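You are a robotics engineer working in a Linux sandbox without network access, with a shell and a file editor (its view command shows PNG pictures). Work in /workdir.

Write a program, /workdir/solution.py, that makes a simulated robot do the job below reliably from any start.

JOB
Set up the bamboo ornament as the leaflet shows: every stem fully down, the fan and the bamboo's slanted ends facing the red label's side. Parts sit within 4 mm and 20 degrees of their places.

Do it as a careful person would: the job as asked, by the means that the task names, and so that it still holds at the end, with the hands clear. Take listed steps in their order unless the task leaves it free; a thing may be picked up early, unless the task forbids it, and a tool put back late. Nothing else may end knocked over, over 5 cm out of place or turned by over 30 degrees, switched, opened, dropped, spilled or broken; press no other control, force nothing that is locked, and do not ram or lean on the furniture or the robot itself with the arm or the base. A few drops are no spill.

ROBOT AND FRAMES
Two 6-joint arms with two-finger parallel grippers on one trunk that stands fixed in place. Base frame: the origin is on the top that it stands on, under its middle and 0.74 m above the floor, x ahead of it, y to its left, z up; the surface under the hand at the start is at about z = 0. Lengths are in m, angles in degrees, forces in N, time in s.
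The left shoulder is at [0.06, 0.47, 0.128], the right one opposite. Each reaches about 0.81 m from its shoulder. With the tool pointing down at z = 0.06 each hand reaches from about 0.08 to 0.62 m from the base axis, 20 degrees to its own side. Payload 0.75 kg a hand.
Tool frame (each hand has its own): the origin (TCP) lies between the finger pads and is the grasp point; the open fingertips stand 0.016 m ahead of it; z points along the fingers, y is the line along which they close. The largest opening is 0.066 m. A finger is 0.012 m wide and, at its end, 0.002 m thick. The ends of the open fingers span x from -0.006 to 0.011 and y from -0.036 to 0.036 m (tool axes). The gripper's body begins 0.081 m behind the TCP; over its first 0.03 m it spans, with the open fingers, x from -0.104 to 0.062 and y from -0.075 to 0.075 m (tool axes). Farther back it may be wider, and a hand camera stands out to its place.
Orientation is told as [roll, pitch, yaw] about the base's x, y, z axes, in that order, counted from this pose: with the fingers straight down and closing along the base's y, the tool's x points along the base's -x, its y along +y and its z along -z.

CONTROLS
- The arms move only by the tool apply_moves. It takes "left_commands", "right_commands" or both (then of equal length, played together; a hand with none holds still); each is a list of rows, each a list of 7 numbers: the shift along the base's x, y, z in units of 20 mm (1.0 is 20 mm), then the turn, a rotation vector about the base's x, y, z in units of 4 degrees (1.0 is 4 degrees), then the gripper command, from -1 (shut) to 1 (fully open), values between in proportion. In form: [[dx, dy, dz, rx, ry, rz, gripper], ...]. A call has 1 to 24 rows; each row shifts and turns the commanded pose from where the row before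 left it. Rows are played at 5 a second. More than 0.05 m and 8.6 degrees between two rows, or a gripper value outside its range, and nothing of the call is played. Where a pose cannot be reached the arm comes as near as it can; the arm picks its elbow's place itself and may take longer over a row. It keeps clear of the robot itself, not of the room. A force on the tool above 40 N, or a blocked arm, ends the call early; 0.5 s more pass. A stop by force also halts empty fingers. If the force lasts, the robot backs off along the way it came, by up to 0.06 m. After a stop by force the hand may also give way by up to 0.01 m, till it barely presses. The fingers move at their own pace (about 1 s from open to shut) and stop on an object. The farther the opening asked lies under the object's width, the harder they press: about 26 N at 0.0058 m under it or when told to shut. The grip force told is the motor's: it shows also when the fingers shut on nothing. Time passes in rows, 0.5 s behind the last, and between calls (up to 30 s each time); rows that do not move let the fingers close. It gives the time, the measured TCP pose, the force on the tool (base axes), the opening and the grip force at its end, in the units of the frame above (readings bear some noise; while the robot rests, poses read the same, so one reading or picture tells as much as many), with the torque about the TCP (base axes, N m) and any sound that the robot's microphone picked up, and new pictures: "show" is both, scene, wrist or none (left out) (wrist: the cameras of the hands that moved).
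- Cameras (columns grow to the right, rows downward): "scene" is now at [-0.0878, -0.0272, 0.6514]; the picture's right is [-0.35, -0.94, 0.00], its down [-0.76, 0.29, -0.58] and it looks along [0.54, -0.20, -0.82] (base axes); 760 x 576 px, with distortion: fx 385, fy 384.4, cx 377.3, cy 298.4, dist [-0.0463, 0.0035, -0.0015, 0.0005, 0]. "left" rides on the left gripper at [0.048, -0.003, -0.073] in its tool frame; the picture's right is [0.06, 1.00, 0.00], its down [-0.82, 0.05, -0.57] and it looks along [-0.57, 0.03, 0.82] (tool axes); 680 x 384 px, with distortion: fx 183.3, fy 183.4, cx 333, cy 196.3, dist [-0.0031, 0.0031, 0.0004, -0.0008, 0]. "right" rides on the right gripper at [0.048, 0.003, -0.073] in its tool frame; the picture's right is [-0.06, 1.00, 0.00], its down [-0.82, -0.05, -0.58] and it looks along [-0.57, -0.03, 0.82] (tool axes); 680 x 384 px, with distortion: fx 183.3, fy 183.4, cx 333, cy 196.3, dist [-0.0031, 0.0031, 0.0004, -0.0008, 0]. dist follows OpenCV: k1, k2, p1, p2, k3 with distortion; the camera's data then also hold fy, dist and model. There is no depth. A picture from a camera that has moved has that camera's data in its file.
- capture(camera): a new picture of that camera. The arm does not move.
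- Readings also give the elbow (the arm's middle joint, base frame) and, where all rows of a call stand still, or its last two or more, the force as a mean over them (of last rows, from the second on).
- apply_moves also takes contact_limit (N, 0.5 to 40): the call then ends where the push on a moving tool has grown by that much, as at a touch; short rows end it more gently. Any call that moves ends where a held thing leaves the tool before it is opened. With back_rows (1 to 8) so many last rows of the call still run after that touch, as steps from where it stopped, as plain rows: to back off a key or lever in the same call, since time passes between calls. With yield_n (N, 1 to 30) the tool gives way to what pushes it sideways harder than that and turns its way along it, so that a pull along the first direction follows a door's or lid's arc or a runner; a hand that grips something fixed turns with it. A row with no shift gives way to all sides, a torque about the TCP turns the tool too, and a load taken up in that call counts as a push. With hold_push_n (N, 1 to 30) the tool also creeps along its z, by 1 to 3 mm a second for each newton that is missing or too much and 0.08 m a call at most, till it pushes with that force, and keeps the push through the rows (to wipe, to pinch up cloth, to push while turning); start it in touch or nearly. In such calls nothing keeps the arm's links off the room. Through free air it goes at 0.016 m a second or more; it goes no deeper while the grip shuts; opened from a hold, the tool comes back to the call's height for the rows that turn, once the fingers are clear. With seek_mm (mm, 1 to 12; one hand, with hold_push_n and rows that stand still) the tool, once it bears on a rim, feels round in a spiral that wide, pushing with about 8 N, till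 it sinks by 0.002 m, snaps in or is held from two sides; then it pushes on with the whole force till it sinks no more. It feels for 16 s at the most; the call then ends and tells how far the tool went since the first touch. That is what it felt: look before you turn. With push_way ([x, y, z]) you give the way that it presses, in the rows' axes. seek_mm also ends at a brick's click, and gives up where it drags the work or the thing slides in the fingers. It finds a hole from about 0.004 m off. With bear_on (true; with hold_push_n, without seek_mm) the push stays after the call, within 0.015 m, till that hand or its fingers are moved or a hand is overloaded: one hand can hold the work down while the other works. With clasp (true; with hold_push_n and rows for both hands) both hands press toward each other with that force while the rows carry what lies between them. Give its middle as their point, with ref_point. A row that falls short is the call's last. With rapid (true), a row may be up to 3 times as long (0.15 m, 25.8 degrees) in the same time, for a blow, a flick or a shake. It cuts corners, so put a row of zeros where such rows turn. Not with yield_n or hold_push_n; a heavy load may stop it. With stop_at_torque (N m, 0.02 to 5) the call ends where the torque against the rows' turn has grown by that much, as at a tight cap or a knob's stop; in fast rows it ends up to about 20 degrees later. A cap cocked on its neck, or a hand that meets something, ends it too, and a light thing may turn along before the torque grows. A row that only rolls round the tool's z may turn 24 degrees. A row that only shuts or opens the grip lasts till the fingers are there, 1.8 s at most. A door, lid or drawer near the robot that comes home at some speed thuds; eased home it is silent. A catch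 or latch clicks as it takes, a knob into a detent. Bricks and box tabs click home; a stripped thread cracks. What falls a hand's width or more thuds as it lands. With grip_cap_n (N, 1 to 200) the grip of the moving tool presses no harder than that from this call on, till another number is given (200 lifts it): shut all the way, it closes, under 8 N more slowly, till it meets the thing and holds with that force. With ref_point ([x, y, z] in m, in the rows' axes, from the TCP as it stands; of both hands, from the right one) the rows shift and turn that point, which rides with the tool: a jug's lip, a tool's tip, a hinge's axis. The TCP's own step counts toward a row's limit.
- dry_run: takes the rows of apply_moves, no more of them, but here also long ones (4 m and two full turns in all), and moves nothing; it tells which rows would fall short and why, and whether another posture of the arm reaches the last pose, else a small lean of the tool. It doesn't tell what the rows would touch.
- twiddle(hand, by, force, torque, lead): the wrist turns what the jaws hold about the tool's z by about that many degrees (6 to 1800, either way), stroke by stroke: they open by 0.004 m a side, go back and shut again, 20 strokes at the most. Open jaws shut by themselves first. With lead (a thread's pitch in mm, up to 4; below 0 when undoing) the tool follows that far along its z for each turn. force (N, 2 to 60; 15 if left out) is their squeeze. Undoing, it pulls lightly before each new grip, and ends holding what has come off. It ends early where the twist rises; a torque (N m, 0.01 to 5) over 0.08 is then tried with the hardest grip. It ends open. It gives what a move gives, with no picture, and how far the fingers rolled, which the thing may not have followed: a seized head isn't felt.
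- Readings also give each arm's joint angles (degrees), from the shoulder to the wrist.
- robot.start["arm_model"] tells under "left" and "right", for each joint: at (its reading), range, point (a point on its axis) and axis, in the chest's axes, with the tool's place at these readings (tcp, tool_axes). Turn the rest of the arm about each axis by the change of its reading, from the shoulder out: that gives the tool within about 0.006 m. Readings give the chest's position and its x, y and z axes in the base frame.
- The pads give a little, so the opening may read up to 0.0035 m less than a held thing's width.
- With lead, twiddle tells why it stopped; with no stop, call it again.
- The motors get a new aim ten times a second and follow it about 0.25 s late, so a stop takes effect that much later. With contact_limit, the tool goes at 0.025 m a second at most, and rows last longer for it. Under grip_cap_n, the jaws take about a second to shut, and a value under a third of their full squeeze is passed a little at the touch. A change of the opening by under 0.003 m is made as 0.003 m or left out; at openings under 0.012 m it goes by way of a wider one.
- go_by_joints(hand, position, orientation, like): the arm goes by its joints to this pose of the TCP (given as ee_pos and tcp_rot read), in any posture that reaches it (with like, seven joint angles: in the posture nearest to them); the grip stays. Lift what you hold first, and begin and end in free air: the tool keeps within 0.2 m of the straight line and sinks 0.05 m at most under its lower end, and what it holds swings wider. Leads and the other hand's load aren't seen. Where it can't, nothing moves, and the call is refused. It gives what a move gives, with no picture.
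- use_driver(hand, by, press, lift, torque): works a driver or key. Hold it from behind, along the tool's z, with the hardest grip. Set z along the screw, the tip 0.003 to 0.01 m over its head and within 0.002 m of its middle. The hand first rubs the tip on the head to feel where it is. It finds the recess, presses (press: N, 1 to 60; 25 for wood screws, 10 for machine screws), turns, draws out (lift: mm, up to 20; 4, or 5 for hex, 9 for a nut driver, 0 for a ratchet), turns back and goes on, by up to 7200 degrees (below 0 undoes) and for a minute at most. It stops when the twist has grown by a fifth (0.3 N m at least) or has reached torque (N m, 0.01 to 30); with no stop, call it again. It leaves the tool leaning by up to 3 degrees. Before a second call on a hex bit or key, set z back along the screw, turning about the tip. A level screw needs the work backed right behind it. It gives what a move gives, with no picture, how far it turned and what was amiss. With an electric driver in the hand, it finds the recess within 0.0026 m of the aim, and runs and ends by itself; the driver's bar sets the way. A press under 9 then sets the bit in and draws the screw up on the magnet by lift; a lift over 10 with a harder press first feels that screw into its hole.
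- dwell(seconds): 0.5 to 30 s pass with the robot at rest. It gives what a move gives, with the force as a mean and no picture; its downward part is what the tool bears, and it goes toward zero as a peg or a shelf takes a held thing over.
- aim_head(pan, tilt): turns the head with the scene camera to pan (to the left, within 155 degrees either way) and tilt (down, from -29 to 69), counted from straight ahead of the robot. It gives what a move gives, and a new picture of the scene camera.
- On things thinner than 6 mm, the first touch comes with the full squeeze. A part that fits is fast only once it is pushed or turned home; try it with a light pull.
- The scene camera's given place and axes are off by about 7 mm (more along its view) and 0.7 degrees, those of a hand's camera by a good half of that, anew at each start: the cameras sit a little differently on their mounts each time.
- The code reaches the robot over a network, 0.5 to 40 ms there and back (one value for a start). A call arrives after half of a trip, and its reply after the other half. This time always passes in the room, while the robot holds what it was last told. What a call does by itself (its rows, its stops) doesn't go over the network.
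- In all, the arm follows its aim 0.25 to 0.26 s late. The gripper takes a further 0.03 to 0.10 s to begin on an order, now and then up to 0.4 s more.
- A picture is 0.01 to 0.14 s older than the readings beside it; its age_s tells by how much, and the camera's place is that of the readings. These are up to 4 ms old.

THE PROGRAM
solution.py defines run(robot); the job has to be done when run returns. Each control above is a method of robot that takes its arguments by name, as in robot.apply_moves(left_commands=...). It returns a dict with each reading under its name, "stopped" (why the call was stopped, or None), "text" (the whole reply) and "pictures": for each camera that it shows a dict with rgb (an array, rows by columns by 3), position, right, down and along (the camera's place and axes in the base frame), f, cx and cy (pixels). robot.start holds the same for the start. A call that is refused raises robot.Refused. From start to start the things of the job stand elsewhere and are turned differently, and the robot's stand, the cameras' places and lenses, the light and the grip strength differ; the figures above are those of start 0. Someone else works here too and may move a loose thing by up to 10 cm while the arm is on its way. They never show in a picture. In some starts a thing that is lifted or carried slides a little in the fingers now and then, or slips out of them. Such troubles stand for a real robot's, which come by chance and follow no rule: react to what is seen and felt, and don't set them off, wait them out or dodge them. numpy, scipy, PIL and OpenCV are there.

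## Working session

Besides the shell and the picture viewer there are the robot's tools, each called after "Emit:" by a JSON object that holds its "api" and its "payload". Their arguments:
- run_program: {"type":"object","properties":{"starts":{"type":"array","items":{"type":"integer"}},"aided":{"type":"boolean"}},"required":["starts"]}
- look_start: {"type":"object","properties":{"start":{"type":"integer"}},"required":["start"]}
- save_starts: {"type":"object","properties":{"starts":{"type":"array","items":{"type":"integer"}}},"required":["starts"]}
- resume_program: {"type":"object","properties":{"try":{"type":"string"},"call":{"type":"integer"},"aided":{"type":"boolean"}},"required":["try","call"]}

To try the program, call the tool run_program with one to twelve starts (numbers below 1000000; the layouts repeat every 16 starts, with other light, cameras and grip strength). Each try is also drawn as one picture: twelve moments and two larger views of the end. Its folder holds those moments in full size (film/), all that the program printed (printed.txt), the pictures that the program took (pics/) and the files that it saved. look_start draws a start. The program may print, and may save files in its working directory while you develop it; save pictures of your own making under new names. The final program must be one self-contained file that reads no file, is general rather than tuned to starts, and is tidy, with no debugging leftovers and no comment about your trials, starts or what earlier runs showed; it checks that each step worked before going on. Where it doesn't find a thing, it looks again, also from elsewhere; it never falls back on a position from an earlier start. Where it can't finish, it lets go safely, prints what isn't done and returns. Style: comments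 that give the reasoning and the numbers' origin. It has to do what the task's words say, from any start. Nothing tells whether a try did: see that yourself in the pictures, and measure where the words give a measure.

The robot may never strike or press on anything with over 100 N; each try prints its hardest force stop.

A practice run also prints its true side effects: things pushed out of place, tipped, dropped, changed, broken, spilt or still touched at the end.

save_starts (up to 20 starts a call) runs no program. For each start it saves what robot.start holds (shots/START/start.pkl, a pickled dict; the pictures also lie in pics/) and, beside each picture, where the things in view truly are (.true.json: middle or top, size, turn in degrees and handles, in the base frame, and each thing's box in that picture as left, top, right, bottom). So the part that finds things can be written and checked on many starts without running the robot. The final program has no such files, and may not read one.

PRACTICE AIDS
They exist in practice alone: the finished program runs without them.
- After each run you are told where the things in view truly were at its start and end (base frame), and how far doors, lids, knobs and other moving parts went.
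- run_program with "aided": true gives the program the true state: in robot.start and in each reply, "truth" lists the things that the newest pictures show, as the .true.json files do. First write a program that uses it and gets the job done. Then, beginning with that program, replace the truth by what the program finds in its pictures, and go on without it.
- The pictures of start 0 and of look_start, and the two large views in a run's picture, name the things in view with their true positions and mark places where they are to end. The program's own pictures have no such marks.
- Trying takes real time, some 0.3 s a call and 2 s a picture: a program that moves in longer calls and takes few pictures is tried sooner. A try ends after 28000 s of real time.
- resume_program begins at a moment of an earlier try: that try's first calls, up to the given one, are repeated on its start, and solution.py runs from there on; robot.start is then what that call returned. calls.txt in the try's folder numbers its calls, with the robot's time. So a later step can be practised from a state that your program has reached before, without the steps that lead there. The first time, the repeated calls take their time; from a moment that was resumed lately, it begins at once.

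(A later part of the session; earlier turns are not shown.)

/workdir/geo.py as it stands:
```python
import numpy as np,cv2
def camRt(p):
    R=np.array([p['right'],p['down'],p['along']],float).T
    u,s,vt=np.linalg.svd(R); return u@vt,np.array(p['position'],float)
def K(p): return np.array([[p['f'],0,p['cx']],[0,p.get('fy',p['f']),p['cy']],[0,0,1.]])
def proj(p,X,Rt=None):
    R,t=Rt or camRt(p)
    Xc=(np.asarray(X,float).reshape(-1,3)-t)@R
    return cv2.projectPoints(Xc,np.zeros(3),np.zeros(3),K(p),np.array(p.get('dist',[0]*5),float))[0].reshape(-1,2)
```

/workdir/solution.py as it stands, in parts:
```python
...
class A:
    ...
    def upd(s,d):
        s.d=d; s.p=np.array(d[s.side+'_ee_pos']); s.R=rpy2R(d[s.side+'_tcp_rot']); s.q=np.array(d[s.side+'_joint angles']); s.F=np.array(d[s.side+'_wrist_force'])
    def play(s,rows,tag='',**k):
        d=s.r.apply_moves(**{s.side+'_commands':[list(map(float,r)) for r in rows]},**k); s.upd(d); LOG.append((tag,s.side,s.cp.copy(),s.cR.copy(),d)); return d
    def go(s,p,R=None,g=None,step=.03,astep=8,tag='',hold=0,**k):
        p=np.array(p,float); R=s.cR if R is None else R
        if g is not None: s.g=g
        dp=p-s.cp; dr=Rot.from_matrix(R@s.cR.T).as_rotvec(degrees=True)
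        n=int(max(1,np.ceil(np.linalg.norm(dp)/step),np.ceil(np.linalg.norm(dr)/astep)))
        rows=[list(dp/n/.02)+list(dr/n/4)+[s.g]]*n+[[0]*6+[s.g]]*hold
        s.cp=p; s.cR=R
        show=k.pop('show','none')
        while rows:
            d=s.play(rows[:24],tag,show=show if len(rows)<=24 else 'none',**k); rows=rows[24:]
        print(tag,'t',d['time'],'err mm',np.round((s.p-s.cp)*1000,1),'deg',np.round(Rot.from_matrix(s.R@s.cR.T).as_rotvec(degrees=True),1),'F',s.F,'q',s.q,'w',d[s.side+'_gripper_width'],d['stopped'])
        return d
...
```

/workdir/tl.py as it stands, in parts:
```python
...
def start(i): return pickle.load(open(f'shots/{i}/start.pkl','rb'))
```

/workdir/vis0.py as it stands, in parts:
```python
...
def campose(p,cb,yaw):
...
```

View /workdir/v/a.png

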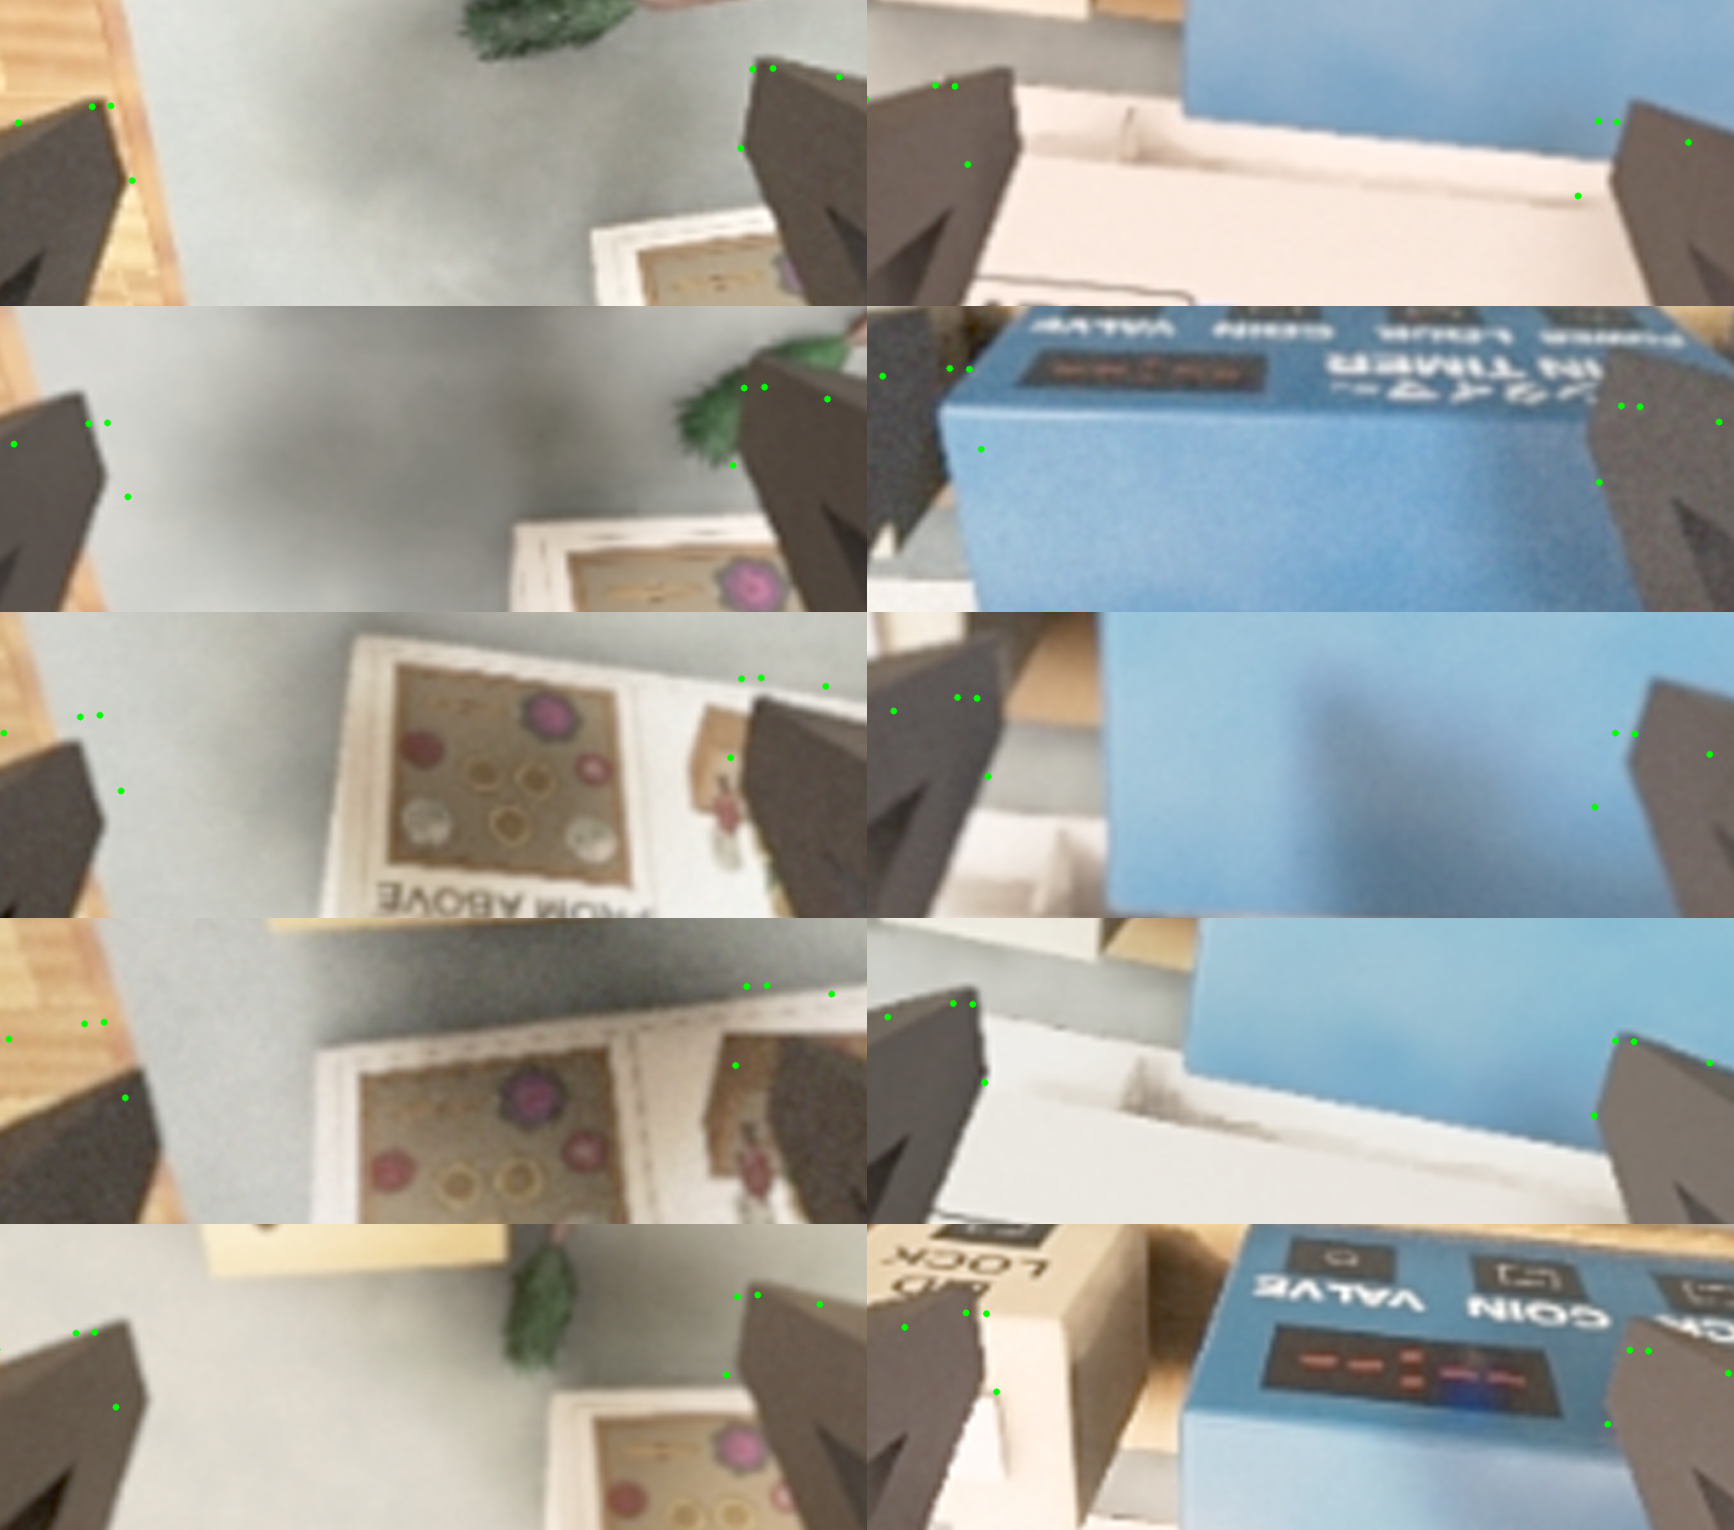

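```bash
cd /workdir; cat > dev/kin.py <<'E'
import numpy as np, pickle, os, time, cv2
from scipy.spatial.transform import Rotation as Rot
np.set_printoptions(precision=2,suppress=True,linewidth=200)
R0=np.diag([-1.,1,-1]); Z=np.array([0,0,1.])
L1,L2,L3,BETA=.30594,.3,.19974,np.radians(11.31)
LO=np.radians([-170,-100,6,-170,10,-166]); HI=np.radians([170,67,172,170,122,166])
def rpy2R(r): return Rot.from_euler('xyz',r,degrees=True).as_matrix()@R0
def Rz(a):
    a=np.asarray(a,float); c,s,o=np.cos(a),np.sin(a),np.zeros_like(a)
    return np.stack([c,-s,o,s,c,o,o,o,o+1],-1).reshape(a.shape+(3,3))
def Ry(a):
    a=np.asarray(a,float); c,s,o=np.cos(a),np.sin(a),np.zeros_like(a)
    return np.stack([c,o,s,o,o+1,o,-s,o,c],-1).reshape(a.shape+(3,3))
def toolR(az,tilt,roll=0): return Rz(np.radians(az))@Ry(np.pi-np.radians(tilt))@Rz(np.radians(roll))
def U(az): return np.array([np.cos(np.radians(az)),np.sin(np.radians(az)),0])
SH={'right':np.array([.06,-.47,.128]),'left':np.array([.06,.47,.128])}
def chain(q,S):
    A=Rz(q[...,0]); E=S+L1*(A@Ry(q[...,1]+BETA))[...,2]; F=A@Ry(q[...,1]+q[...,2]); W=E+L2*F[...,2]
    G=F@Rz(q[...,3]); R=G@Ry(q[...,4])@Rz(q[...,5])
    return W+L3*R[...,2],R,E,W,A,F,G
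def fk(q,S): return chain(q,S)[:2]
def axes(q,S):
    p,R,E,W,A,F,G=chain(q,S)
    return np.array([Z,A[:,1],A[:,1],F[:,2],G[:,1],R[:,2]]),np.array([S,S,E,W,W,W]),p,R
def jac(q,S):
    a,o,p,R=axes(q,S); return np.vstack([np.cross(a,p-o).T,a.T])
def ik(p,R,S):
    W=p-L3*R[...,2]-S; q1=np.arctan2(W[...,1],W[...,0]); r=np.hypot(W[...,0],W[...,1]); D=np.linalg.norm(W,axis=-1)
    c=(D*D-L1*L1-L2*L2)/(2*L1*L2); b=np.arccos(np.clip(c,-1,1))
    a=np.arctan2(r,W[...,2])-np.arctan2(L2*np.sin(b),L1+L2*np.cos(b))
    M=np.swapaxes(Rz(q1)@Ry(a+b),-1,-2)@R
    q=np.stack([q1,a-BETA,b+BETA,np.arctan2(M[...,1,2],M[...,0,2]),np.arccos(np.clip(M[...,2,2],-1,1)),np.arctan2(M[...,2,1],-M[...,2,0])],-1)
    return q,(c<.96)&(q>LO).all(-1)&(q<HI).all(-1)
LOG=[]
class A:
    def __init__(s,robot,side):
        s.r=robot; s.side=side; s.S=SH[side]; s.upd(robot.start); s.qc=s.q.copy(); s.g=1.
    def upd(s,d):
        s.d=d; s.p=np.array(d[s.side+'_ee_pos']); s.R=rpy2R(d[s.side+'_tcp_rot']); s.q=ik(s.p,s.R,s.S)[0]; s.F=np.array(d[s.side+'_wrist_force']); s.T=np.array(d[s.side+'_ft_torque']); s.w=d[s.side+'_gripper_width']
    def path(s,qs,g=None,tag='',hold=0,show='none',quiet=False,**k):
        if g is not None: s.g=g
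        rows=[]; p0,R_0=fk(s.qc,s.S)
        for q in qs:
            p,R=fk(q,s.S); rows.append(list((p-p0)/.02)+list(Rot.from_matrix(R@R_0.T).as_rotvec(degrees=True)/4)+[s.g]); p0,R_0=p,R
        rows+=[[0]*6+[s.g]]*hold; s.qc=np.array(qs[-1])
        while rows:
            d=s.r.apply_moves(**{s.side+'_commands':[list(map(float,r)) for r in rows[:24]]},show=show if len(rows)<=24 else 'none',**k); rows=rows[24:]
            s.upd(d); LOG.append((tag,s.side,s.qc.copy(),s.q.copy(),d))
        if not quiet: print(tag,'t',d['time'],'e',np.degrees(s.qc-s.q),'F',s.F,'q',np.degrees(s.q).round(),'w',s.w,d[s.side+'_grasp_force'],d['stopped'],d.get('heard',''))
        return d
    def goq(s,q,step=.04,astep=8,**k):
        T=np.linspace(0,1,41)[:,None]; P,R=fk(s.qc+T*(q-s.qc),s.S)
        dp=np.linalg.norm(np.diff(P,axis=0),axis=1).max()*40; da=np.degrees(Rot.from_matrix(R[1:]@np.swapaxes(R[:-1],1,2)).magnitude().max())*40
        n=int(max(1,np.ceil(dp/step),np.ceil(da/astep),np.ceil(np.degrees(np.abs(q-s.qc).max())/12)))
        return s.path(s.qc+np.linspace(0,1,n+1)[1:,None]*(q-s.qc),**k)
def dump(robot): pickle.dump((robot.start,LOG),open('log.pkl','wb'))
def run(robot):
    try: main(robot)
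    finally: dump(robot)
E
cat > dev/e3.py <<'E'
def main(robot):
    th={t['name']:t for t in robot.start['truth']}
    b=np.array(th['ornament base']['centre']); b[2]=.066
    rng=np.random.default_rng(1)
    pts=np.array([[0,0,.016],[.062,0,-.07],[-.104,0,-.095],[0,.075,-.08],[0,-.075,-.08],[0,.04,.016],[0,-.04,.016],[0,0,-.23],[-.11,0,-.14],[.05,0,-.2],[-.05,0,-.2],[0,.05,-.2],[0,-.05,-.2]])
    def ok(q,S):
        p,R,E,W=chain(q,S)[:4]; X=np.vstack([p+pts@R.T,E+np.linspace(0,1,5)[:,None]*(W-E)-.04*Z])
        lo=np.where(X[:,1]>-.07,.22,.16)
        return (X[:,2]>lo).all() and ((X[:,0]<.46)|(X[:,2]>.31)).all() and (np.hypot(X[:,0],X[:,1])>.13).all() and (np.hypot(X[:,0]-S[0],X[:,1]-S[1])[:len(pts)]>.14).all()
    for side,n in (('right',30),('left',12)):
        a=A(robot,side); home=a.q.copy()
        if side=='left': a.goq(ik(np.array([.3,.3,.32]),toolR(-30,0),a.S)[0])
        k=0; tries=0
        while k<n and tries<200000:
            tries+=1
            R=toolR(rng.uniform(-180,180),rng.uniform(0,70),rng.uniform(-180,180) if rng.random()<.5 else 0)
            ray=R@(np.array([-.3,0,.95])+[rng.uniform(-.15,.15),rng.uniform(-.6,.6),0]); ray/=np.linalg.norm(ray)
            if ray[2]>-.55: continue
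            p=b-ray*rng.uniform(.15,.33)-R@[.048,0,-.073]
            q,f=ik(p,R,a.S)
            if not f or not ok(q,a.S) or q[4]<.3: continue
            if not all(ok(a.qc+t*(q-a.qc),a.S) for t in np.linspace(.1,1,16)): continue
            a.goq(q,hold=2,show='wrist',tag='cal'); k+=1
        q,f=ik(np.array([.3,a.S[1]*.6,.32]),toolR(-np.sign(a.S[1])*30,0),a.S); a.goq(q)
        if side=='right':
            q,f=ik(b+[0,-.05,.12],toolR(70,35),a.S); a.goq(q,hold=3)
            for j in range(6):
                for s in [1]*4+[-1]*8+[1]*4:
                    q=a.qc.copy(); q[j]+=s*np.radians(.25); a.goq(q,tag=f'j{j}',quiet=True)
            a.goq(home)
E
cat dev/kin.py dev/e3.py > solution.py
```

```text
(no output)
```

Emit:
{"api": "run_program", "payload": {"starts": [8,10,3], "aided": true}}

```text
start 8: the program ran to its end; ended at 225 s after 148 calls; force stops 0; side effects: none; picture: runs/006_start8/film.png
truly, at the start (base frame, m): ornament base middle [0.222, -0.164, 0.034], turned 127.0 degrees; short bamboo middle [0.408, 0.077, 0.069], turned -138.0 degrees; middle bamboo middle [0.41, 0.022, 0.084], turned -18.0 degrees; tall bamboo middle [0.406, 0.132, 0.099], turned -53.0 degrees; pine sprig middle [0.225, -0.366, 0.015], turned -163.0 degrees; pine sprig middle [0.387, -0.113, 0.015], turned -178.0 degrees; plum blossom sprig middle [0.309, -0.418, 0.069], turned -86.0 degrees; berry sprig middle [0.304, -0.346, 0.065], turned -86.0 degrees; purple kale rosette middle [0.137, 0.12, 0.038], turned -104.0 degrees; gold fan middle [0.335, 0.034, 0.051], turned -48.0 degrees; blue plug middle [0.378, 0.392, 0.007], turned -90.0 degrees; yellow plug middle [0.38, 0.336, 0.007], turned -90.0 degrees; wiring chart middle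 [0.651, 0.54, 0.163], turned -90.0 degrees; yellow lead middle [0.27, 0.276, 0.003]; yellow plug middle [0.38, 0.216, 0.007], turned -90.0 degrees; sprig stand middle [0.344, -0.379, 0.014], turned -86.0 degrees
truly, at the end (base frame, m): ornament base middle [0.222, -0.164, 0.034], turned 127.0 degrees; short bamboo middle [0.408, 0.077, 0.069], turned -138.0 degrees; middle bamboo middle [0.41, 0.022, 0.084], turned -18.0 degrees; tall bamboo middle [0.406, 0.132, 0.099], turned -53.0 degrees; pine sprig middle [0.225, -0.366, 0.015], turned -163.0 degrees; pine sprig middle [0.387, -0.113, 0.015], turned -178.0 degrees; plum blossom sprig middle [0.309, -0.418, 0.069], turned -86.0 degrees; berry sprig middle [0.304, -0.346, 0.065], turned -86.0 degrees; purple kale rosette middle [0.137, 0.12, 0.038], turned -104.0 degrees; gold fan middle [0.335, 0.034, 0.051], turned -48.0 degrees; yellow lead middle [0.27, 0.276, 0.003]; yellow plug middle [0.38, 0.336, 0.007], turned -90.0 degrees; yellow plug middle [0.38, 0.216, 0.007], turned -90.0 degrees; sprig stand middle [0.344, -0.379, 0.014], turned -86.0 degrees; blue plug middle [0.378, 0.392, 0.007], turned -90.0 degrees; bamboo stand middle [0.373, 0.076, 0.014], turned -88.0 degrees
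-5.  84. 102.] w 0.066 0.1 None 
cal t 96.2 e [-0.68  0.2  -0.77  0.1   0.02 -0.21] F [-3.7 -7.7 -6.1] q [ 67.   2.  77. -13. 122.  39.] w 0.066 0.1 None 
cal t 98.2 e [-1.    0.13  0.08  0.52 -0.35 -0.96] F [1.3 5.2 2.9] q [ 47. -31. 122.  -3.  74.  10.] w 0.066 0.1 None 
cal t 100.2 e [-0.53  0.26 -0.73  0.74 -0.39 -0.33] F [-0.7 -6.4 -5.3] q [ 78. -16. 103.  -9.  83.  64.] w 0.066 0.0 None 
 t 101.7 e [-0.3   0.18 -0.69  0.36  0.15 -0.7 ] F [-6.9 -3.8 -6.2] q [ 38.  -8.  82.  -0. 107.   9.] w 0.066 0.0 None 
 t 104.5 e [ 0.65  0.32 -0.23 -0.37 -0.35  0.2 ] F [4.4 3.6 3.9] q [ 50. -31. 134.  16.  45. -28.] w 0.066 0.0 None 
 t 179.2 e [-0.27  0.42 -0.72 -0.31  0.29  0.52] F [-5.4  0.2 -6.3] q [  0. -15.  84.   0. 112.  -1.] w 0.066 0.0 None 
 t 181.2 e [-0.37 -0.77 -0.26  0.09  0.04 -0.45] F [-0.6  0.4 -5. ] q [-35.  -9.  84.  -0. 107.  -5.] w 0.066 0.0 None 
cal t 185.6 e [-0.07 -1.63  2.25 -0.28 -3.54 -0.36] F [-5.6 14.7 -5.8] q [ -69.   30.   47.    3.   65. -155.] w 0.066 0.1 None 
cal t 188.4 e [ 0.6  -2.29  2.19 -1.5  -1.73  1.49] F [  4.2 -10.9   3.8] q [-66.  25.  51. -18.  88. -90.] w 0.066 0.1 None 
cal t 192.1 e [-0.38 -0.12 -0.34  0.22  0.43 -0.09] F [ 3.2 -4.6  4.4] q [-67.  25.  53.  -2.  80.   6.] w 0.066 0.1 None 
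cal t 194.3 e [-0.1  -0.25 -0.18 -0.53 -0.32 -0.31] F [-4.5 14.5 -6.7] q [-70.  28.  48.   5.  99. -35.] w 0.066 0.0 None 
cal t 197.9 e [ 0.   -2.39  2.21 -1.34 -2.58  0.66] F [  4.6 -14.5   5.4] q [ -74.   19.   64.   -5.   63. -126.] w 0.066 0.0 None 
cal t 203.3 e [-0.2  -1.03  1.04  0.82 -1.02  0.56] F [-7.  15.3 -8.6] q [-65.  38.  29. -15. 103.  51.] w 0.066 0.1 None 
cal t 204.7 e [-0.38 -2.35  1.59  0.78 -1.01  0.61] F [  8.9 -16.8   7. ] q [-61.  36.  34. -22. 101.  58.] w 0.066 0.0 None 
cal t 206.2 e [-0.68 -2.31  3.58  1.38 -2.4   0.87] F [-1.8  1.9  0. ] q [-69.  38.  26. -16. 113.  71.] w 0.066 0.0 None 
cal t 212.3 e [-0.02 -2.9   2.7  -1.18 -2.51  0.28] F [  6.2 -17.1   6.5] q [ -74.   29.   45.    0.   62. -106.] w 0.066 0.1 None 
cal t 216.6 e [-0.21 -0.21 -0.73  0.48  0.01  0.24] F [-9.1 14.1 -6.7] q [-57.  36.  39. -14.  82.  30.] w 0.066 0.0 None 
cal t 218.0 e [-0.18 -1.54  0.03  0.33  0.18 -0.37] F [  5.2 -11.3   2.3] q [-64.  33.  46.  -7.  79.  17.] w 0.066 0.1 None 
cal t 220.9 e [-0.6  -0.48  0.8   1.9  -0.87 -1.3 ] F [0.1 1.  2.7] q [-78.  33.  55.  15.  56.  56.] w 0.066 0.0 None 
 t 224.5 e [ 0.3  -0.66  0.75 -0.45  0.16 -0.63] F [ 5.7 -4.9  5.9] q [-38.  -7.  81.   0. 107.  -7.] w 0.066 0.1 None

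start 10: the program ran to its end; ended at 236 s after 150 calls; force stops 0; side effects: none; picture: runs/006_start10/film.png
truly, at the start (base frame, m): ornament base middle [0.222, -0.18, 0.034], turned -87.0 degrees; short bamboo middle [0.407, 0.003, 0.069], turned -145.0 degrees; middle bamboo middle [0.402, -0.052, 0.084], turned -25.0 degrees; tall bamboo middle [0.412, 0.058, 0.099], turned -60.0 degrees; pine sprig middle [0.195, -0.32, 0.015], turned -80.0 degrees; pine sprig middle [0.382, -0.221, 0.015], turned 64.0 degrees; plum blossom sprig middle [0.304, -0.439, 0.069], turned -95.0 degrees; berry sprig middle [0.31, -0.367, 0.065], turned -95.0 degrees; purple kale rosette middle [0.085, -0.025, 0.038], turned -76.0 degrees; gold fan middle [0.329, -0.03, 0.051], turned -55.0 degrees; sprig stand middle [0.344, -0.406, 0.014], turned -95.0 degrees; blue plug middle [0.378, 0.342, 0.007], turned -90.0 degrees; yellow plug middle [0.38, 0.286, 0.007], turned -90.0 degrees; ornament leaflet middle [0.583, -0.244, 0.133], turned -89.0 degrees; yellow lead middle [0.27, 0.226, 0.003]; wiring chart middle [0.651, 0.49, 0.163], turned -90.0 degrees
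truly, at the end (base frame, m): ornament base middle [0.222, -0.18, 0.034], turned -87.0 degrees; short bamboo middle [0.407, 0.003, 0.069], turned -145.0 degrees; middle bamboo middle [0.402, -0.052, 0.084], turned -25.0 degrees; tall bamboo middle [0.412, 0.058, 0.099], turned -60.0 degrees; pine sprig middle [0.195, -0.32, 0.015], turned -80.0 degrees; pine sprig middle [0.382, -0.221, 0.015], turned 64.0 degrees; plum blossom sprig middle [0.304, -0.439, 0.069], turned -95.0 degrees; berry sprig middle [0.31, -0.367, 0.065], turned -95.0 degrees; purple kale rosette middle [0.085, -0.025, 0.038], turned -76.0 degrees; gold fan middle [0.329, -0.03, 0.051], turned -55.0 degrees; yellow lead middle [0.27, 0.226, 0.003]; yellow plug middle [0.38, 0.286, 0.007], turned -90.0 degrees; blue plug middle [0.378, 0.342, 0.007], turned -90.0 degrees; sprig stand middle [0.344, -0.406, 0.014], turned -95.0 degrees; yellow plug middle [0.38, 0.166, 0.007], turned -90.0 degrees; ornament leaflet middle [0.583, -0.244, 0.133], turned -89.0 degrees
 w 0.0659 0.1 None 
cal t 100.5 e [-0.94 -0.42  0.48  1.18 -0.87 -0.92] F [4.3 5.3 3.2] q [ 68. -21. 111.  -5.  84. 101.] w 0.0659 0.1 None 
cal t 103.2 e [-0.75  0.18 -0.27  0.13  0.02 -0.33] F [-4.6 -4.6 -5.8] q [ 66.  -1.  80. -13. 121.  38.] w 0.0659 0.1 None 
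cal t 105.2 e [-0.42 -0.11  0.5  -0.17 -0.43 -0.5 ] F [1.7 4.8 4.1] q [ 43. -33. 123.  -1.  75.   6.] w 0.0659 0.1 None 
 t 106.6 e [-0.27  0.38 -0.64 -0.31  0.3   0.34] F [-5.5 -3.7 -4.7] q [ 38.  -8.  82.   0. 106.   8.] w 0.0659 0.1 None 
 t 109.5 e [ 0.96 -0.1   0.15 -0.97 -0.86  0.7 ] F [4.4 3.6 3. ] q [ 46. -33. 135.  19.  47. -32.] w 0.0659 0.0 None 
 t 186.1 e [-1.03  0.67 -0.89  0.23  0.19 -0.06] F [-5.4 -2.6 -5.7] q [ 37. -11.  84.  -0. 108.  36.] w 0.0659 0.0 None 
 t 187.7 e [-0.27  0.17 -0.55 -0.07 -0.02 -0.29] F [-4.6  3.7 -5.7] q [-35. -10.  84.   0. 107.  -5.] w 0.0659 0.0 None 
cal t 192.1 e [-0.09 -1.97  2.63 -0.28 -3.42 -0.17] F [-4.5 15.2 -5.8] q [ -70.   35.   38.    4.   69. -156.] w 0.0659 0.0 None 
cal t 200.2 e [-0.51 -1.87  2.13  0.83 -2.38 -0.05] F [-5.2 15.8 -5.7] q [-71.  38.  38.  -6.  73. 107.] w 0.0659 0.2 None 
cal t 207.0 e [ 0.8  -2.18  1.15 -1.46 -0.88  0.45] F [  6.1 -15.2   5.9] q [-67.  29.  46. -18.  90. -90.] w 0.0659 0.1 None 
cal t 210.7 e [-0.04  0.25 -1.47 -0.02  1.    0.25] F [0.6 0.4 2.2] q [-68.  29.  47.  -2.  82.   4.] w 0.0659 0.1 None 
cal t 212.9 e [ 0.12 -0.11 -0.95 -0.48  0.2  -0.07] F [-2.6  8.8 -3.6] q [-70.  33.  40.   5. 102. -36.] w 0.0659 0.2 None 
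cal t 216.5 e [ 0.1  -2.38  1.69 -1.2  -2.38  0.56] F [  3.6 -11.3   2.9] q [ -75.   23.   59.   -5.   65. -126.] w 0.0659 0.1 None 
cal t 220.5 e [-0.04  0.78 -2.88 -0.16  1.38  0.54] F [-3.3 10.4 -3.1] q [-75.  42.  35.   8.  83. -23.] w 0.0659 0.1 None 
cal t 223.9 e [ 0.46 -2.59  1.65 -1.34 -1.97  0.57] F [ 0.5 -0.4 -3. ] q [ -75.   34.   38.    1.   65. -106.] w 0.0659 0.0 None 
cal t 227.9 e [ 0.33 -1.17 -1.1  -0.16  0.66  0.27] F [ 0.7 -6.6  0.2] q [-75.  30.  60.  -4.  65.   8.] w 0.0659 0.1 None 
cal t 229.5 e [-0.18  0.44 -2.21  0.16  0.9   0.11] F [-7.2 15.1 -6.5] q [-65.  36.  39.  -7.  82.  15.] w 0.0659 0.1 None 
cal t 230.9 e [ 0.04  0.7  -1.88  0.08  1.04  0.1 ] F [-0.5  0.1  3.6] q [-63.  41.  39.  -8.  80.  22.] w 0.0659 0.1 None 
cal t 232.6 e [ 0.04 -1.1  -0.98  0.19  0.3  -0.25] F [  3.9 -13.8   3.2] q [-74.  25.  64.  -2.  64.   4.] w 0.0659 0.1 None 
 t 235.5 e [ 0.54 -0.72  0.03 -0.09  0.57  0.11] F [ 6.  -5.   4.2] q [-39.  -7.  81.   0. 106.  -8.] w 0.0659 0.1 None

start 3: the program ran to its end; ended at 223 s after 148 calls; force stops 0; side effects: none; picture: runs/006_start3/film.png
truly, at the start (base frame, m): ornament base middle [0.212, -0.186, 0.034], turned -24.0 degrees; short bamboo middle [0.367, 0.023, 0.069], turned -134.0 degrees; middle bamboo middle [0.372, -0.032, 0.084], turned -14.0 degrees; tall bamboo middle [0.361, 0.077, 0.099], turned -49.0 degrees; pine sprig middle [0.389, -0.221, 0.015], turned -151.0 degrees; pine sprig middle [0.23, -0.524, 0.015], turned 70.0 degrees; plum blossom sprig middle [0.344, -0.422, 0.069], turned -91.0 degrees; berry sprig middle [0.346, -0.35, 0.065], turned -91.0 degrees; purple kale rosette middle [0.201, -0.037, 0.038], turned 66.0 degrees; gold fan middle [0.296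, -0.025, 0.051], turned -44.0 degrees; sprig stand middle [0.383, -0.387, 0.014], turned -91.0 degrees; wiring chart middle [0.651, 0.49, 0.163], turned -90.0 degrees; blue plug middle [0.378, 0.342, 0.007], turned -90.0 degrees; yellow plug middle [0.38, 0.286, 0.007], turned -90.0 degrees; yellow lead middle [0.27, 0.226, 0.003]; yellow plug middle [0.38, 0.166, 0.007], turned -90.0 degrees
truly, at the end (base frame, m): ornament base middle [0.212, -0.186, 0.034], turned -24.0 degrees; short bamboo middle [0.367, 0.023, 0.069], turned -134.0 degrees; middle bamboo middle [0.372, -0.032, 0.084], turned -14.0 degrees; tall bamboo middle [0.361, 0.077, 0.099], turned -49.0 degrees; pine sprig middle [0.389, -0.221, 0.015], turned -151.0 degrees; pine sprig middle [0.23, -0.524, 0.015], turned 70.0 degrees; plum blossom sprig middle [0.344, -0.422, 0.069], turned -91.0 degrees; berry sprig middle [0.346, -0.35, 0.065], turned -91.0 degrees; purple kale rosette middle [0.201, -0.037, 0.038], turned 66.0 degrees; gold fan middle [0.296, -0.025, 0.051], turned -44.0 degrees; sprig stand middle [0.383, -0.387, 0.014], turned -91.0 degrees; yellow lead middle [0.27, 0.226, 0.003]; yellow plug middle [0.38, 0.286, 0.007], turned -90.0 degrees; blue plug middle [0.378, 0.342, 0.007], turned -90.0 degrees; yellow plug middle [0.38, 0.166, 0.007], turned -90.0 degrees; bamboo stand middle [0.332, 0.019, 0.014], turned -84.0 degrees
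.0 None 
cal t 99.1 e [-0.58 -0.18 -0.36  0.37  0.27 -0.23] F [-4.4 -7.3 -7.3] q [ 67.  -3.  83. -13. 121.  39.] w 0.0661 0.1 None 
cal t 101.0 e [-0.66 -0.86  0.6   0.87 -0.39 -0.6 ] F [2.  6.7 4.5] q [ 79. -20. 106.  -9.  84.  65.] w 0.0661 0.1 None 
cal t 105.7 e [ 0.14 -0.68  0.3  -0.57 -1.29 -0.32] F [-7.3 -7.7 -4.2] q [  53.   12.   78.   11.   95. -107.] w 0.0661 0.0 None 
 t 109.7 e [-0.67 -0.72  0.25  0.1   0.46  0.06] F [6.1 6.1 6. ] q [ 39.  -7.  81.  -0. 106.   8.] w 0.0661 0.1 None 
 t 112.4 e [ 0.08  0.24  0.23 -0.21 -0.47 -0.63] F [4.8 3.  3.8] q [ 48. -36. 136.  17.  48. -29.] w 0.0661 0.1 None 
 t 183.9 e [-0.39  0.71 -0.87  0.01  0.16  0.31] F [-6.4 -0.3 -6.7] q [  5. -13.  89.  -0. 105.   5.] w 0.0661 0.1 None 
 t 185.6 e [-0.18  0.06 -0.19 -0.02  0.32 -0.08] F [ 6.3 -4.1  5.4] q [-35. -10.  84.   0. 106.  -5.] w 0.0661 0.0 None 
cal t 190.0 e [ 0.43 -3.38  5.5  -0.49 -5.16 -0.08] F [-5.5 18.2 -8.6] q [ -72.   37.   34.    5.   71. -157.] w 0.0661 0.0 None 
cal t 192.9 e [ 0.68 -2.54  2.34 -1.38 -1.74  1.29] F [  6.6 -16.8   6.6] q [-68.  30.  44. -17.  90. -93.] w 0.0661 0.1 None 
cal t 196.4 e [-0.05  0.18 -1.73 -0.03  1.25  0.52] F [ 4.1 -9.8  6.4] q [-70.  30.  46.  -1.  82.   3.] w 0.0661 0.0 None 
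cal t 198.6 e [ 0.07 -0.17 -0.38 -0.7   0.15 -0.1 ] F [-1.   4.6 -0.2] q [-72.  34.  38.   5. 103. -37.] w 0.0661 0.1 None 
cal t 201.6 e [ 0.2  -3.44  5.7  -1.32 -4.29  0.54] F [ 3.5 -9.4  6.2] q [ -77.   36.   31.    2.   69. -108.] w 0.0661 0.0 None 
cal t 206.3 e [ 0.05 -0.54 -0.34  0.67  0.    0.65] F [-9.1 15.7 -4.8] q [-63.  38.  42. -24.  83.  53.] w 0.0661 0.0 None 
cal t 208.4 e [-0.18 -0.44 -3.2   0.4   1.79 -0.38] F [ 5.5 -9.2  0.3] q [-66.  38.  39.  -6.  81.  14.] w 0.0661 0.0 None 
cal t 209.7 e [ 0.17  0.89 -2.32  0.24  1.56  0.44] F [ 1.6 -0.7  4.4] q [-64.  41.  39.  -8.  80.  20.] w 0.0661 0.0 None 
cal t 211.3 e [ 0.16 -1.4  -0.26 -0.14  0.61  0.03] F [  4.9 -15.7   4.2] q [-76.  26.  62.  -1.  64.   2.] w 0.0661 0.0 None 
cal t 215.3 e [ 0.91 -1.77  1.21 -3.26 -2.26  2.85] F [  2.8 -12.9   1.9] q [ -75.   14.   82.    0.   31. -113.] w 0.0661 0.1 None 
cal t 219.3 e [ 0.17  0.81 -2.43  0.07  1.01  0.31] F [-8.4 15.5 -8.3] q [-63.  34.  41.  -3.  81.   6.] w 0.0661 0.1 None 
cal t 221.1 e [-0.27 -1.01 -0.29  0.49  0.37 -0.22] F [  4.9 -11.5   2.2] q [-66.  11.  84. -12.  48.  18.] w 0.0661 0.0 None 
 t 223.4 e [ 1.03 -0.8   0.03 -0.11  0.14  0.5 ] F [-0.3 -0.1 -4.7] q [-39.  -7.  81.   0. 107.  -9.] w 0.0661 0.0 None
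```

```bash
ls /workdir/runs
```

```text
002_start8
004_start0
005_start0
006_start10
006_start3
006_start8
```

```bash
cd /workdir; cat > an3.py <<'E'
import pickle,sys
sys.path.insert(0,'dev'); from kin import *
for r in ['006_start8','006_start3']:
    st,L=pickle.load(open(f'runs/{r}/log.pkl','rb'))
    for j in range(6):
        rows=[(qc,q,d) for t,s,qc,q,d in L if t==f'j{j}']
        qc0=rows[0][0][j]-np.radians(.25)
        tau=np.array([jac(q,SH['right']).T@np.r_[d['right_wrist_force'],d['right_ft_torque']] for qc,q,d in rows])
        print(r,j,'q  ',np.degrees([q[j]-qc0 for qc,q,d in rows]))
        print('           tau',tau[:,j])
        e=np.degrees([qc[j]-q[j] for qc,q,d in rows]); c=np.polyfit(e,tau[:,j],1); print('           Nm/deg',c,'res',np.std(tau[:,j]-np.polyval(c,e)).round(3))
E
python3 an3.py
```

```text
006_start8 0 q   [-0.02 -0.06  0.3   0.56  0.58  0.55  0.52  0.07 -0.16 -0.64 -0.58 -0.93 -1.04 -0.95 -0.64 -0.63]
           tau [-0.64 -0.06 -0.78 -1.   -0.38  0.41  0.28  0.51  0.21  0.34  0.23  0.67 -0.03 -0.59 -0.46 -0.26]
           Nm/deg [-1.31  0.15] res 0.331
006_start8 1 q   [-0.34 -0.35  0.14  0.31  0.29  0.26  0.04 -0.   -0.16 -0.51 -0.65 -1.05 -1.04 -1.05 -0.82 -0.68]
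           tau [-0.43 -0.4  -0.17 -0.74 -0.19  0.01 -0.01  0.49  0.62  0.27  0.52  0.44  0.03 -0.41 -0.66 -0.54]
           Nm/deg [-1.32  0.39] res 0.152
006_start8 2 q   [0.64 0.83 1.08 1.47 1.4  1.4  1.39 1.22 0.71 0.58 0.21 0.16 0.11 0.11 0.07 0.28]
           tau [-1.87 -0.43 -1.32 -1.38  0.03  2.34  2.54  2.1   1.85  2.78  2.67  2.28  1.59  0.46 -1.38 -1.54]
           Nm/deg [-4.86 -2.87] res 0.568
006_start8 3 q   [ 0.96  0.73  0.73  1.96  1.88  2.01  0.61  0.62  0.21  0.26  0.13 -0.2  -0.53 -0.53 -0.48 -0.28]
           tau [ 0.06 -0.19 -0.07  0.29  0.33  0.39 -0.22 -0.1   0.04  0.02  0.05 -0.12 -0.3  -0.2  -0.04 -0.19]
           Nm/deg [-0.32 -0.17] res 0.124
006_start8 4 q   [ 0.43  0.54  0.79  0.86  0.86  0.85  0.27  0.22  0.22 -0.5  -0.6  -0.58 -0.68 -0.71 -0.44 -0.18]
           tau [ 0.39 -0.25 -0.1  -0.26 -0.29  0.42 -0.49 -0.34  0.52 -0.72 -0.2   0.52 -0.46 -0.74 -0.35 -0.42]
           Nm/deg [-1.61 -0.31] res 0.236
006_start8 5 q   [-0.64 -0.19 -0.16 -0.16 -0.38 -0.17  0.05  0.05  0.05 -0.95 -0.95 -0.92 -1.02 -1.02 -1.1  -1.1 ]
           tau [-0.03 -0.11 -0.17 -0.16 -0.2  -0.16  0.02  0.05  0.03  0.09  0.09  0.17 -0.02  0.03 -0.16 -0.17]
           Nm/deg [-0.21  0.07] res 0.062
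006_start3 0 q   [ 0.25  0.39  0.71  0.67  0.65  0.68  0.17 -0.26 -0.31 -0.45 -0.53 -0.97 -1.02 -0.94 -0.63 -0.69]
           tau [-0.79  0.13 -0.62 -0.57 -0.01  0.11  0.69  0.71 -0.22  0.46  0.02 -0.61 -0.75 -0.22 -0.6  -0.34]
           Nm/deg [-0.47 -0.1 ] res 0.464
006_start3 1 q   [-0.02  0.11  0.63  0.67  0.68  0.71  0.32  0.21 -0.51 -0.52 -0.65 -0.93 -0.9  -0.66 -0.56 -0.39]
           tau [-0.48 -0.22 -0.26 -0.52 -0.07  0.31  0.03  0.22 -0.23  0.26  0.25  0.16 -0.05 -0.04 -0.5  -0.59]
           Nm/deg [-1.33  0.04] res 0.131
006_start3 2 q   [ 0.39  0.54  0.61  0.8   0.78  0.84  0.79  0.72  0.73  0.33  0.31  0.08 -0.09  0.05  0.02  0.2 ]
           tau [-1.8  -1.83 -2.18 -1.93  0.3   0.43  1.14  0.57  1.39  2.83  1.29  2.26  0.48 -1.59 -1.88 -2.48]
           Nm/deg [-3.33 -1.66] res 1.003
006_start3 3 q   [0.84 0.84 1.23 1.52 1.53 1.11 0.97 1.09 0.86 0.46 0.21 0.21 0.23 0.23 0.35 0.21]
           tau [ 0.11 -0.16  0.13  0.24  0.22 -0.17  0.05  0.39  0.2  -0.04  0.24  0.3   0.3   0.19 -0.1   0.05]
           Nm/deg [-0.35 -0.14] res 0.132
006_start3 4 q   [-0.    0.12  0.71  0.93  1.    1.02  0.64  0.43  0.09 -0.61 -0.56 -0.56 -0.64 -0.63 -0.17 -0.17]
           tau [ 0.2  -0.51 -0.15  0.56 -0.37  0.12 -0.17 -0.5   0.57 -0.87 -0.11 -0.16 -0.36 -0.41  0.3  -0.75]
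           Nm/deg [-0.37 -0.2 ] res 0.399
006_start3 5 q   [-0.82  0.1   0.13  0.75  0.83  0.49  0.31  0.42 -0.5  -0.48 -1.39 -1.53 -1.53 -1.53 -1.53 -1.53]
           tau [-0.   -0.06 -0.04 -0.09 -0.06  0.03  0.08  0.08  0.06  0.02  0.05  0.07  0.    0.06 -0.12 -0.14]
           Nm/deg [-0.06  0.03] res 0.061
```

```bash
cd /workdir; cat > an4.py <<'E'
import pickle,sys
from vis0 import *
sys.path.insert(0,'dev'); from kin import *
out={}
for r in ['006_start8','006_start3','006_start10']:
    st,L=pickle.load(open(f'runs/{r}/log.pkl','rb'))
    b=[t for t in st['truth'] if t['name']=='ornament base'][0]
    for side in ['right','left']:
        D=[]
        for t,s,qc,q,d in L:
            if t=='cal' and s==side:
                c=campose(d['pictures'][s],b['centre'],b['yaw'])
                if c and c[2]>=6 and c[3]<.4:
                    tau=jac(q,SH[s]).T@np.r_[d[s+'_wrist_force'],d[s+'_ft_torque']]
                    D.append((q,c[0],c[1],camRt(d['pictures'][s]),tau,qc))
        out[r,side]=D; print(r,side,len(D))
pickle.dump(out,open('v/cal.pkl','wb'))
E
python3 an4.py; cat > an5.py <<'E'
import pickle,sys
from vis0 import *
sys.path.insert(0,'dev'); from kin import *
O=pickle.load(open('v/cal.pkl','rb'))
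def grav(q,S):
    p,R,E,W=chain(q,S)[:4]; a,o,_,_=axes(q,S)
    ms=[(0.8,(S+E)/2+.2*(E-S),1),(.32,E+.4*(W-E),2),(.4,E+.85*(W-E),3),(.15,W+.04*R[:,2],4),(.6,p+R@[-.025,0,-.095],5)]
    return np.array([sum(np.cross(c-o[j],[0,0,-9.81*m])@a[j] for m,c,k in ms if k>=j) for j in range(6)])
for (r,side),D in O.items():
    if side=='left' and len(D)<5: continue
    S=SH[side]; G=[grav(d[0],S) for d in D]
    for mode in ['off','off+b','off+b+sag','off+b+sag+tau','off+b+brot+sag']:
        def res(x):
            out=[]
            for (q,Rc,tc,(Rg,tg),tau,qc),g in zip(D,G):
                p,R=fk(q,S); Mr=R.T@Rg; Mt=(tg-p)@R
                Mr=M0r; Mt=M0t
                q2=q+x[:6]+('sag' in mode)*x[12:18]*g+('tau' in mode)*x[24:30]*tau
                p,R=fk(q2,S); Rb=Rot.from_rotvec(np.r_[x[21:23],0]*('brot' in mode)).as_matrix(); p=Rb@(p-S)+S+x[18:21]*('+b' in mode); R=Rb@R
                R2=R@Rot.from_rotvec(x[9:12]).as_matrix()@Mr; t2=p+R@(Mt+x[6:9])
                dr=Rot.from_matrix(R2@Rc.T); bc=np.array([.22,-.17,.066])
                out.append(np.r_[(t2+dr.apply(bc-tc)-bc)*1000,dr.as_rotvec(degrees=True)*2])
            return np.r_[np.concatenate(out),x[:6]/.05*.3,x[6:9]/.004*.3,x[9:12]/.007*.3,x[12:18]/.02*.3,x[18:21]/.008*.3,x[21:24]/.02*.3,x[24:]/.01*.3]
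        Ms=[(fk(d[0],S)[1].T@d[3][0],(d[3][1]-fk(d[0],S)[0])@fk(d[0],S)[1]) for d in D]; M0r=Rot.from_matrix([m[0] for m in Ms]).mean().as_matrix(); M0t=np.mean([m[1] for m in Ms],0)
        s=least_squares(res,np.zeros(30),loss='soft_l1',x_scale=.01); x=s.x; rr=s.fun[:len(D)*6].reshape(-1,6)/[1,1,1,2,2,2]
        print(r,side,f'{mode:15}',np.median(np.abs(rr),0)*1.48,'dq',np.degrees(x[:6]),'m',x[6:9]*1000,np.degrees(x[9:12]),'b',x[18:21]*1000,*(['sag',np.degrees(x[12:18])] if 'sag' in mode else []),*(['tau',np.degrees(x[24:])] if 'tau' in mode else []),*([np.degrees(x[21:23])] if 'brot' in mode else []))
E
python3 an5.py | cut -c1-290
```

```text
Traceback (most recent call last):
  File "/workdir/an4.py", line 12, in <module>
    c=campose(d['pictures'][s],b['centre'],b['yaw'])
              ~~~~~~~~~~~~~^^^
KeyError: 'right'
Traceback (most recent call last):
  File "/workdir/an5.py", line 4, in <module>
    O=pickle.load(open('v/cal.pkl','rb'))
                  ~~~~^^^^^^^^^^^^^^^^^^
FileNotFoundError: [Errno 2] No such file or directory: 'v/cal.pkl'
```

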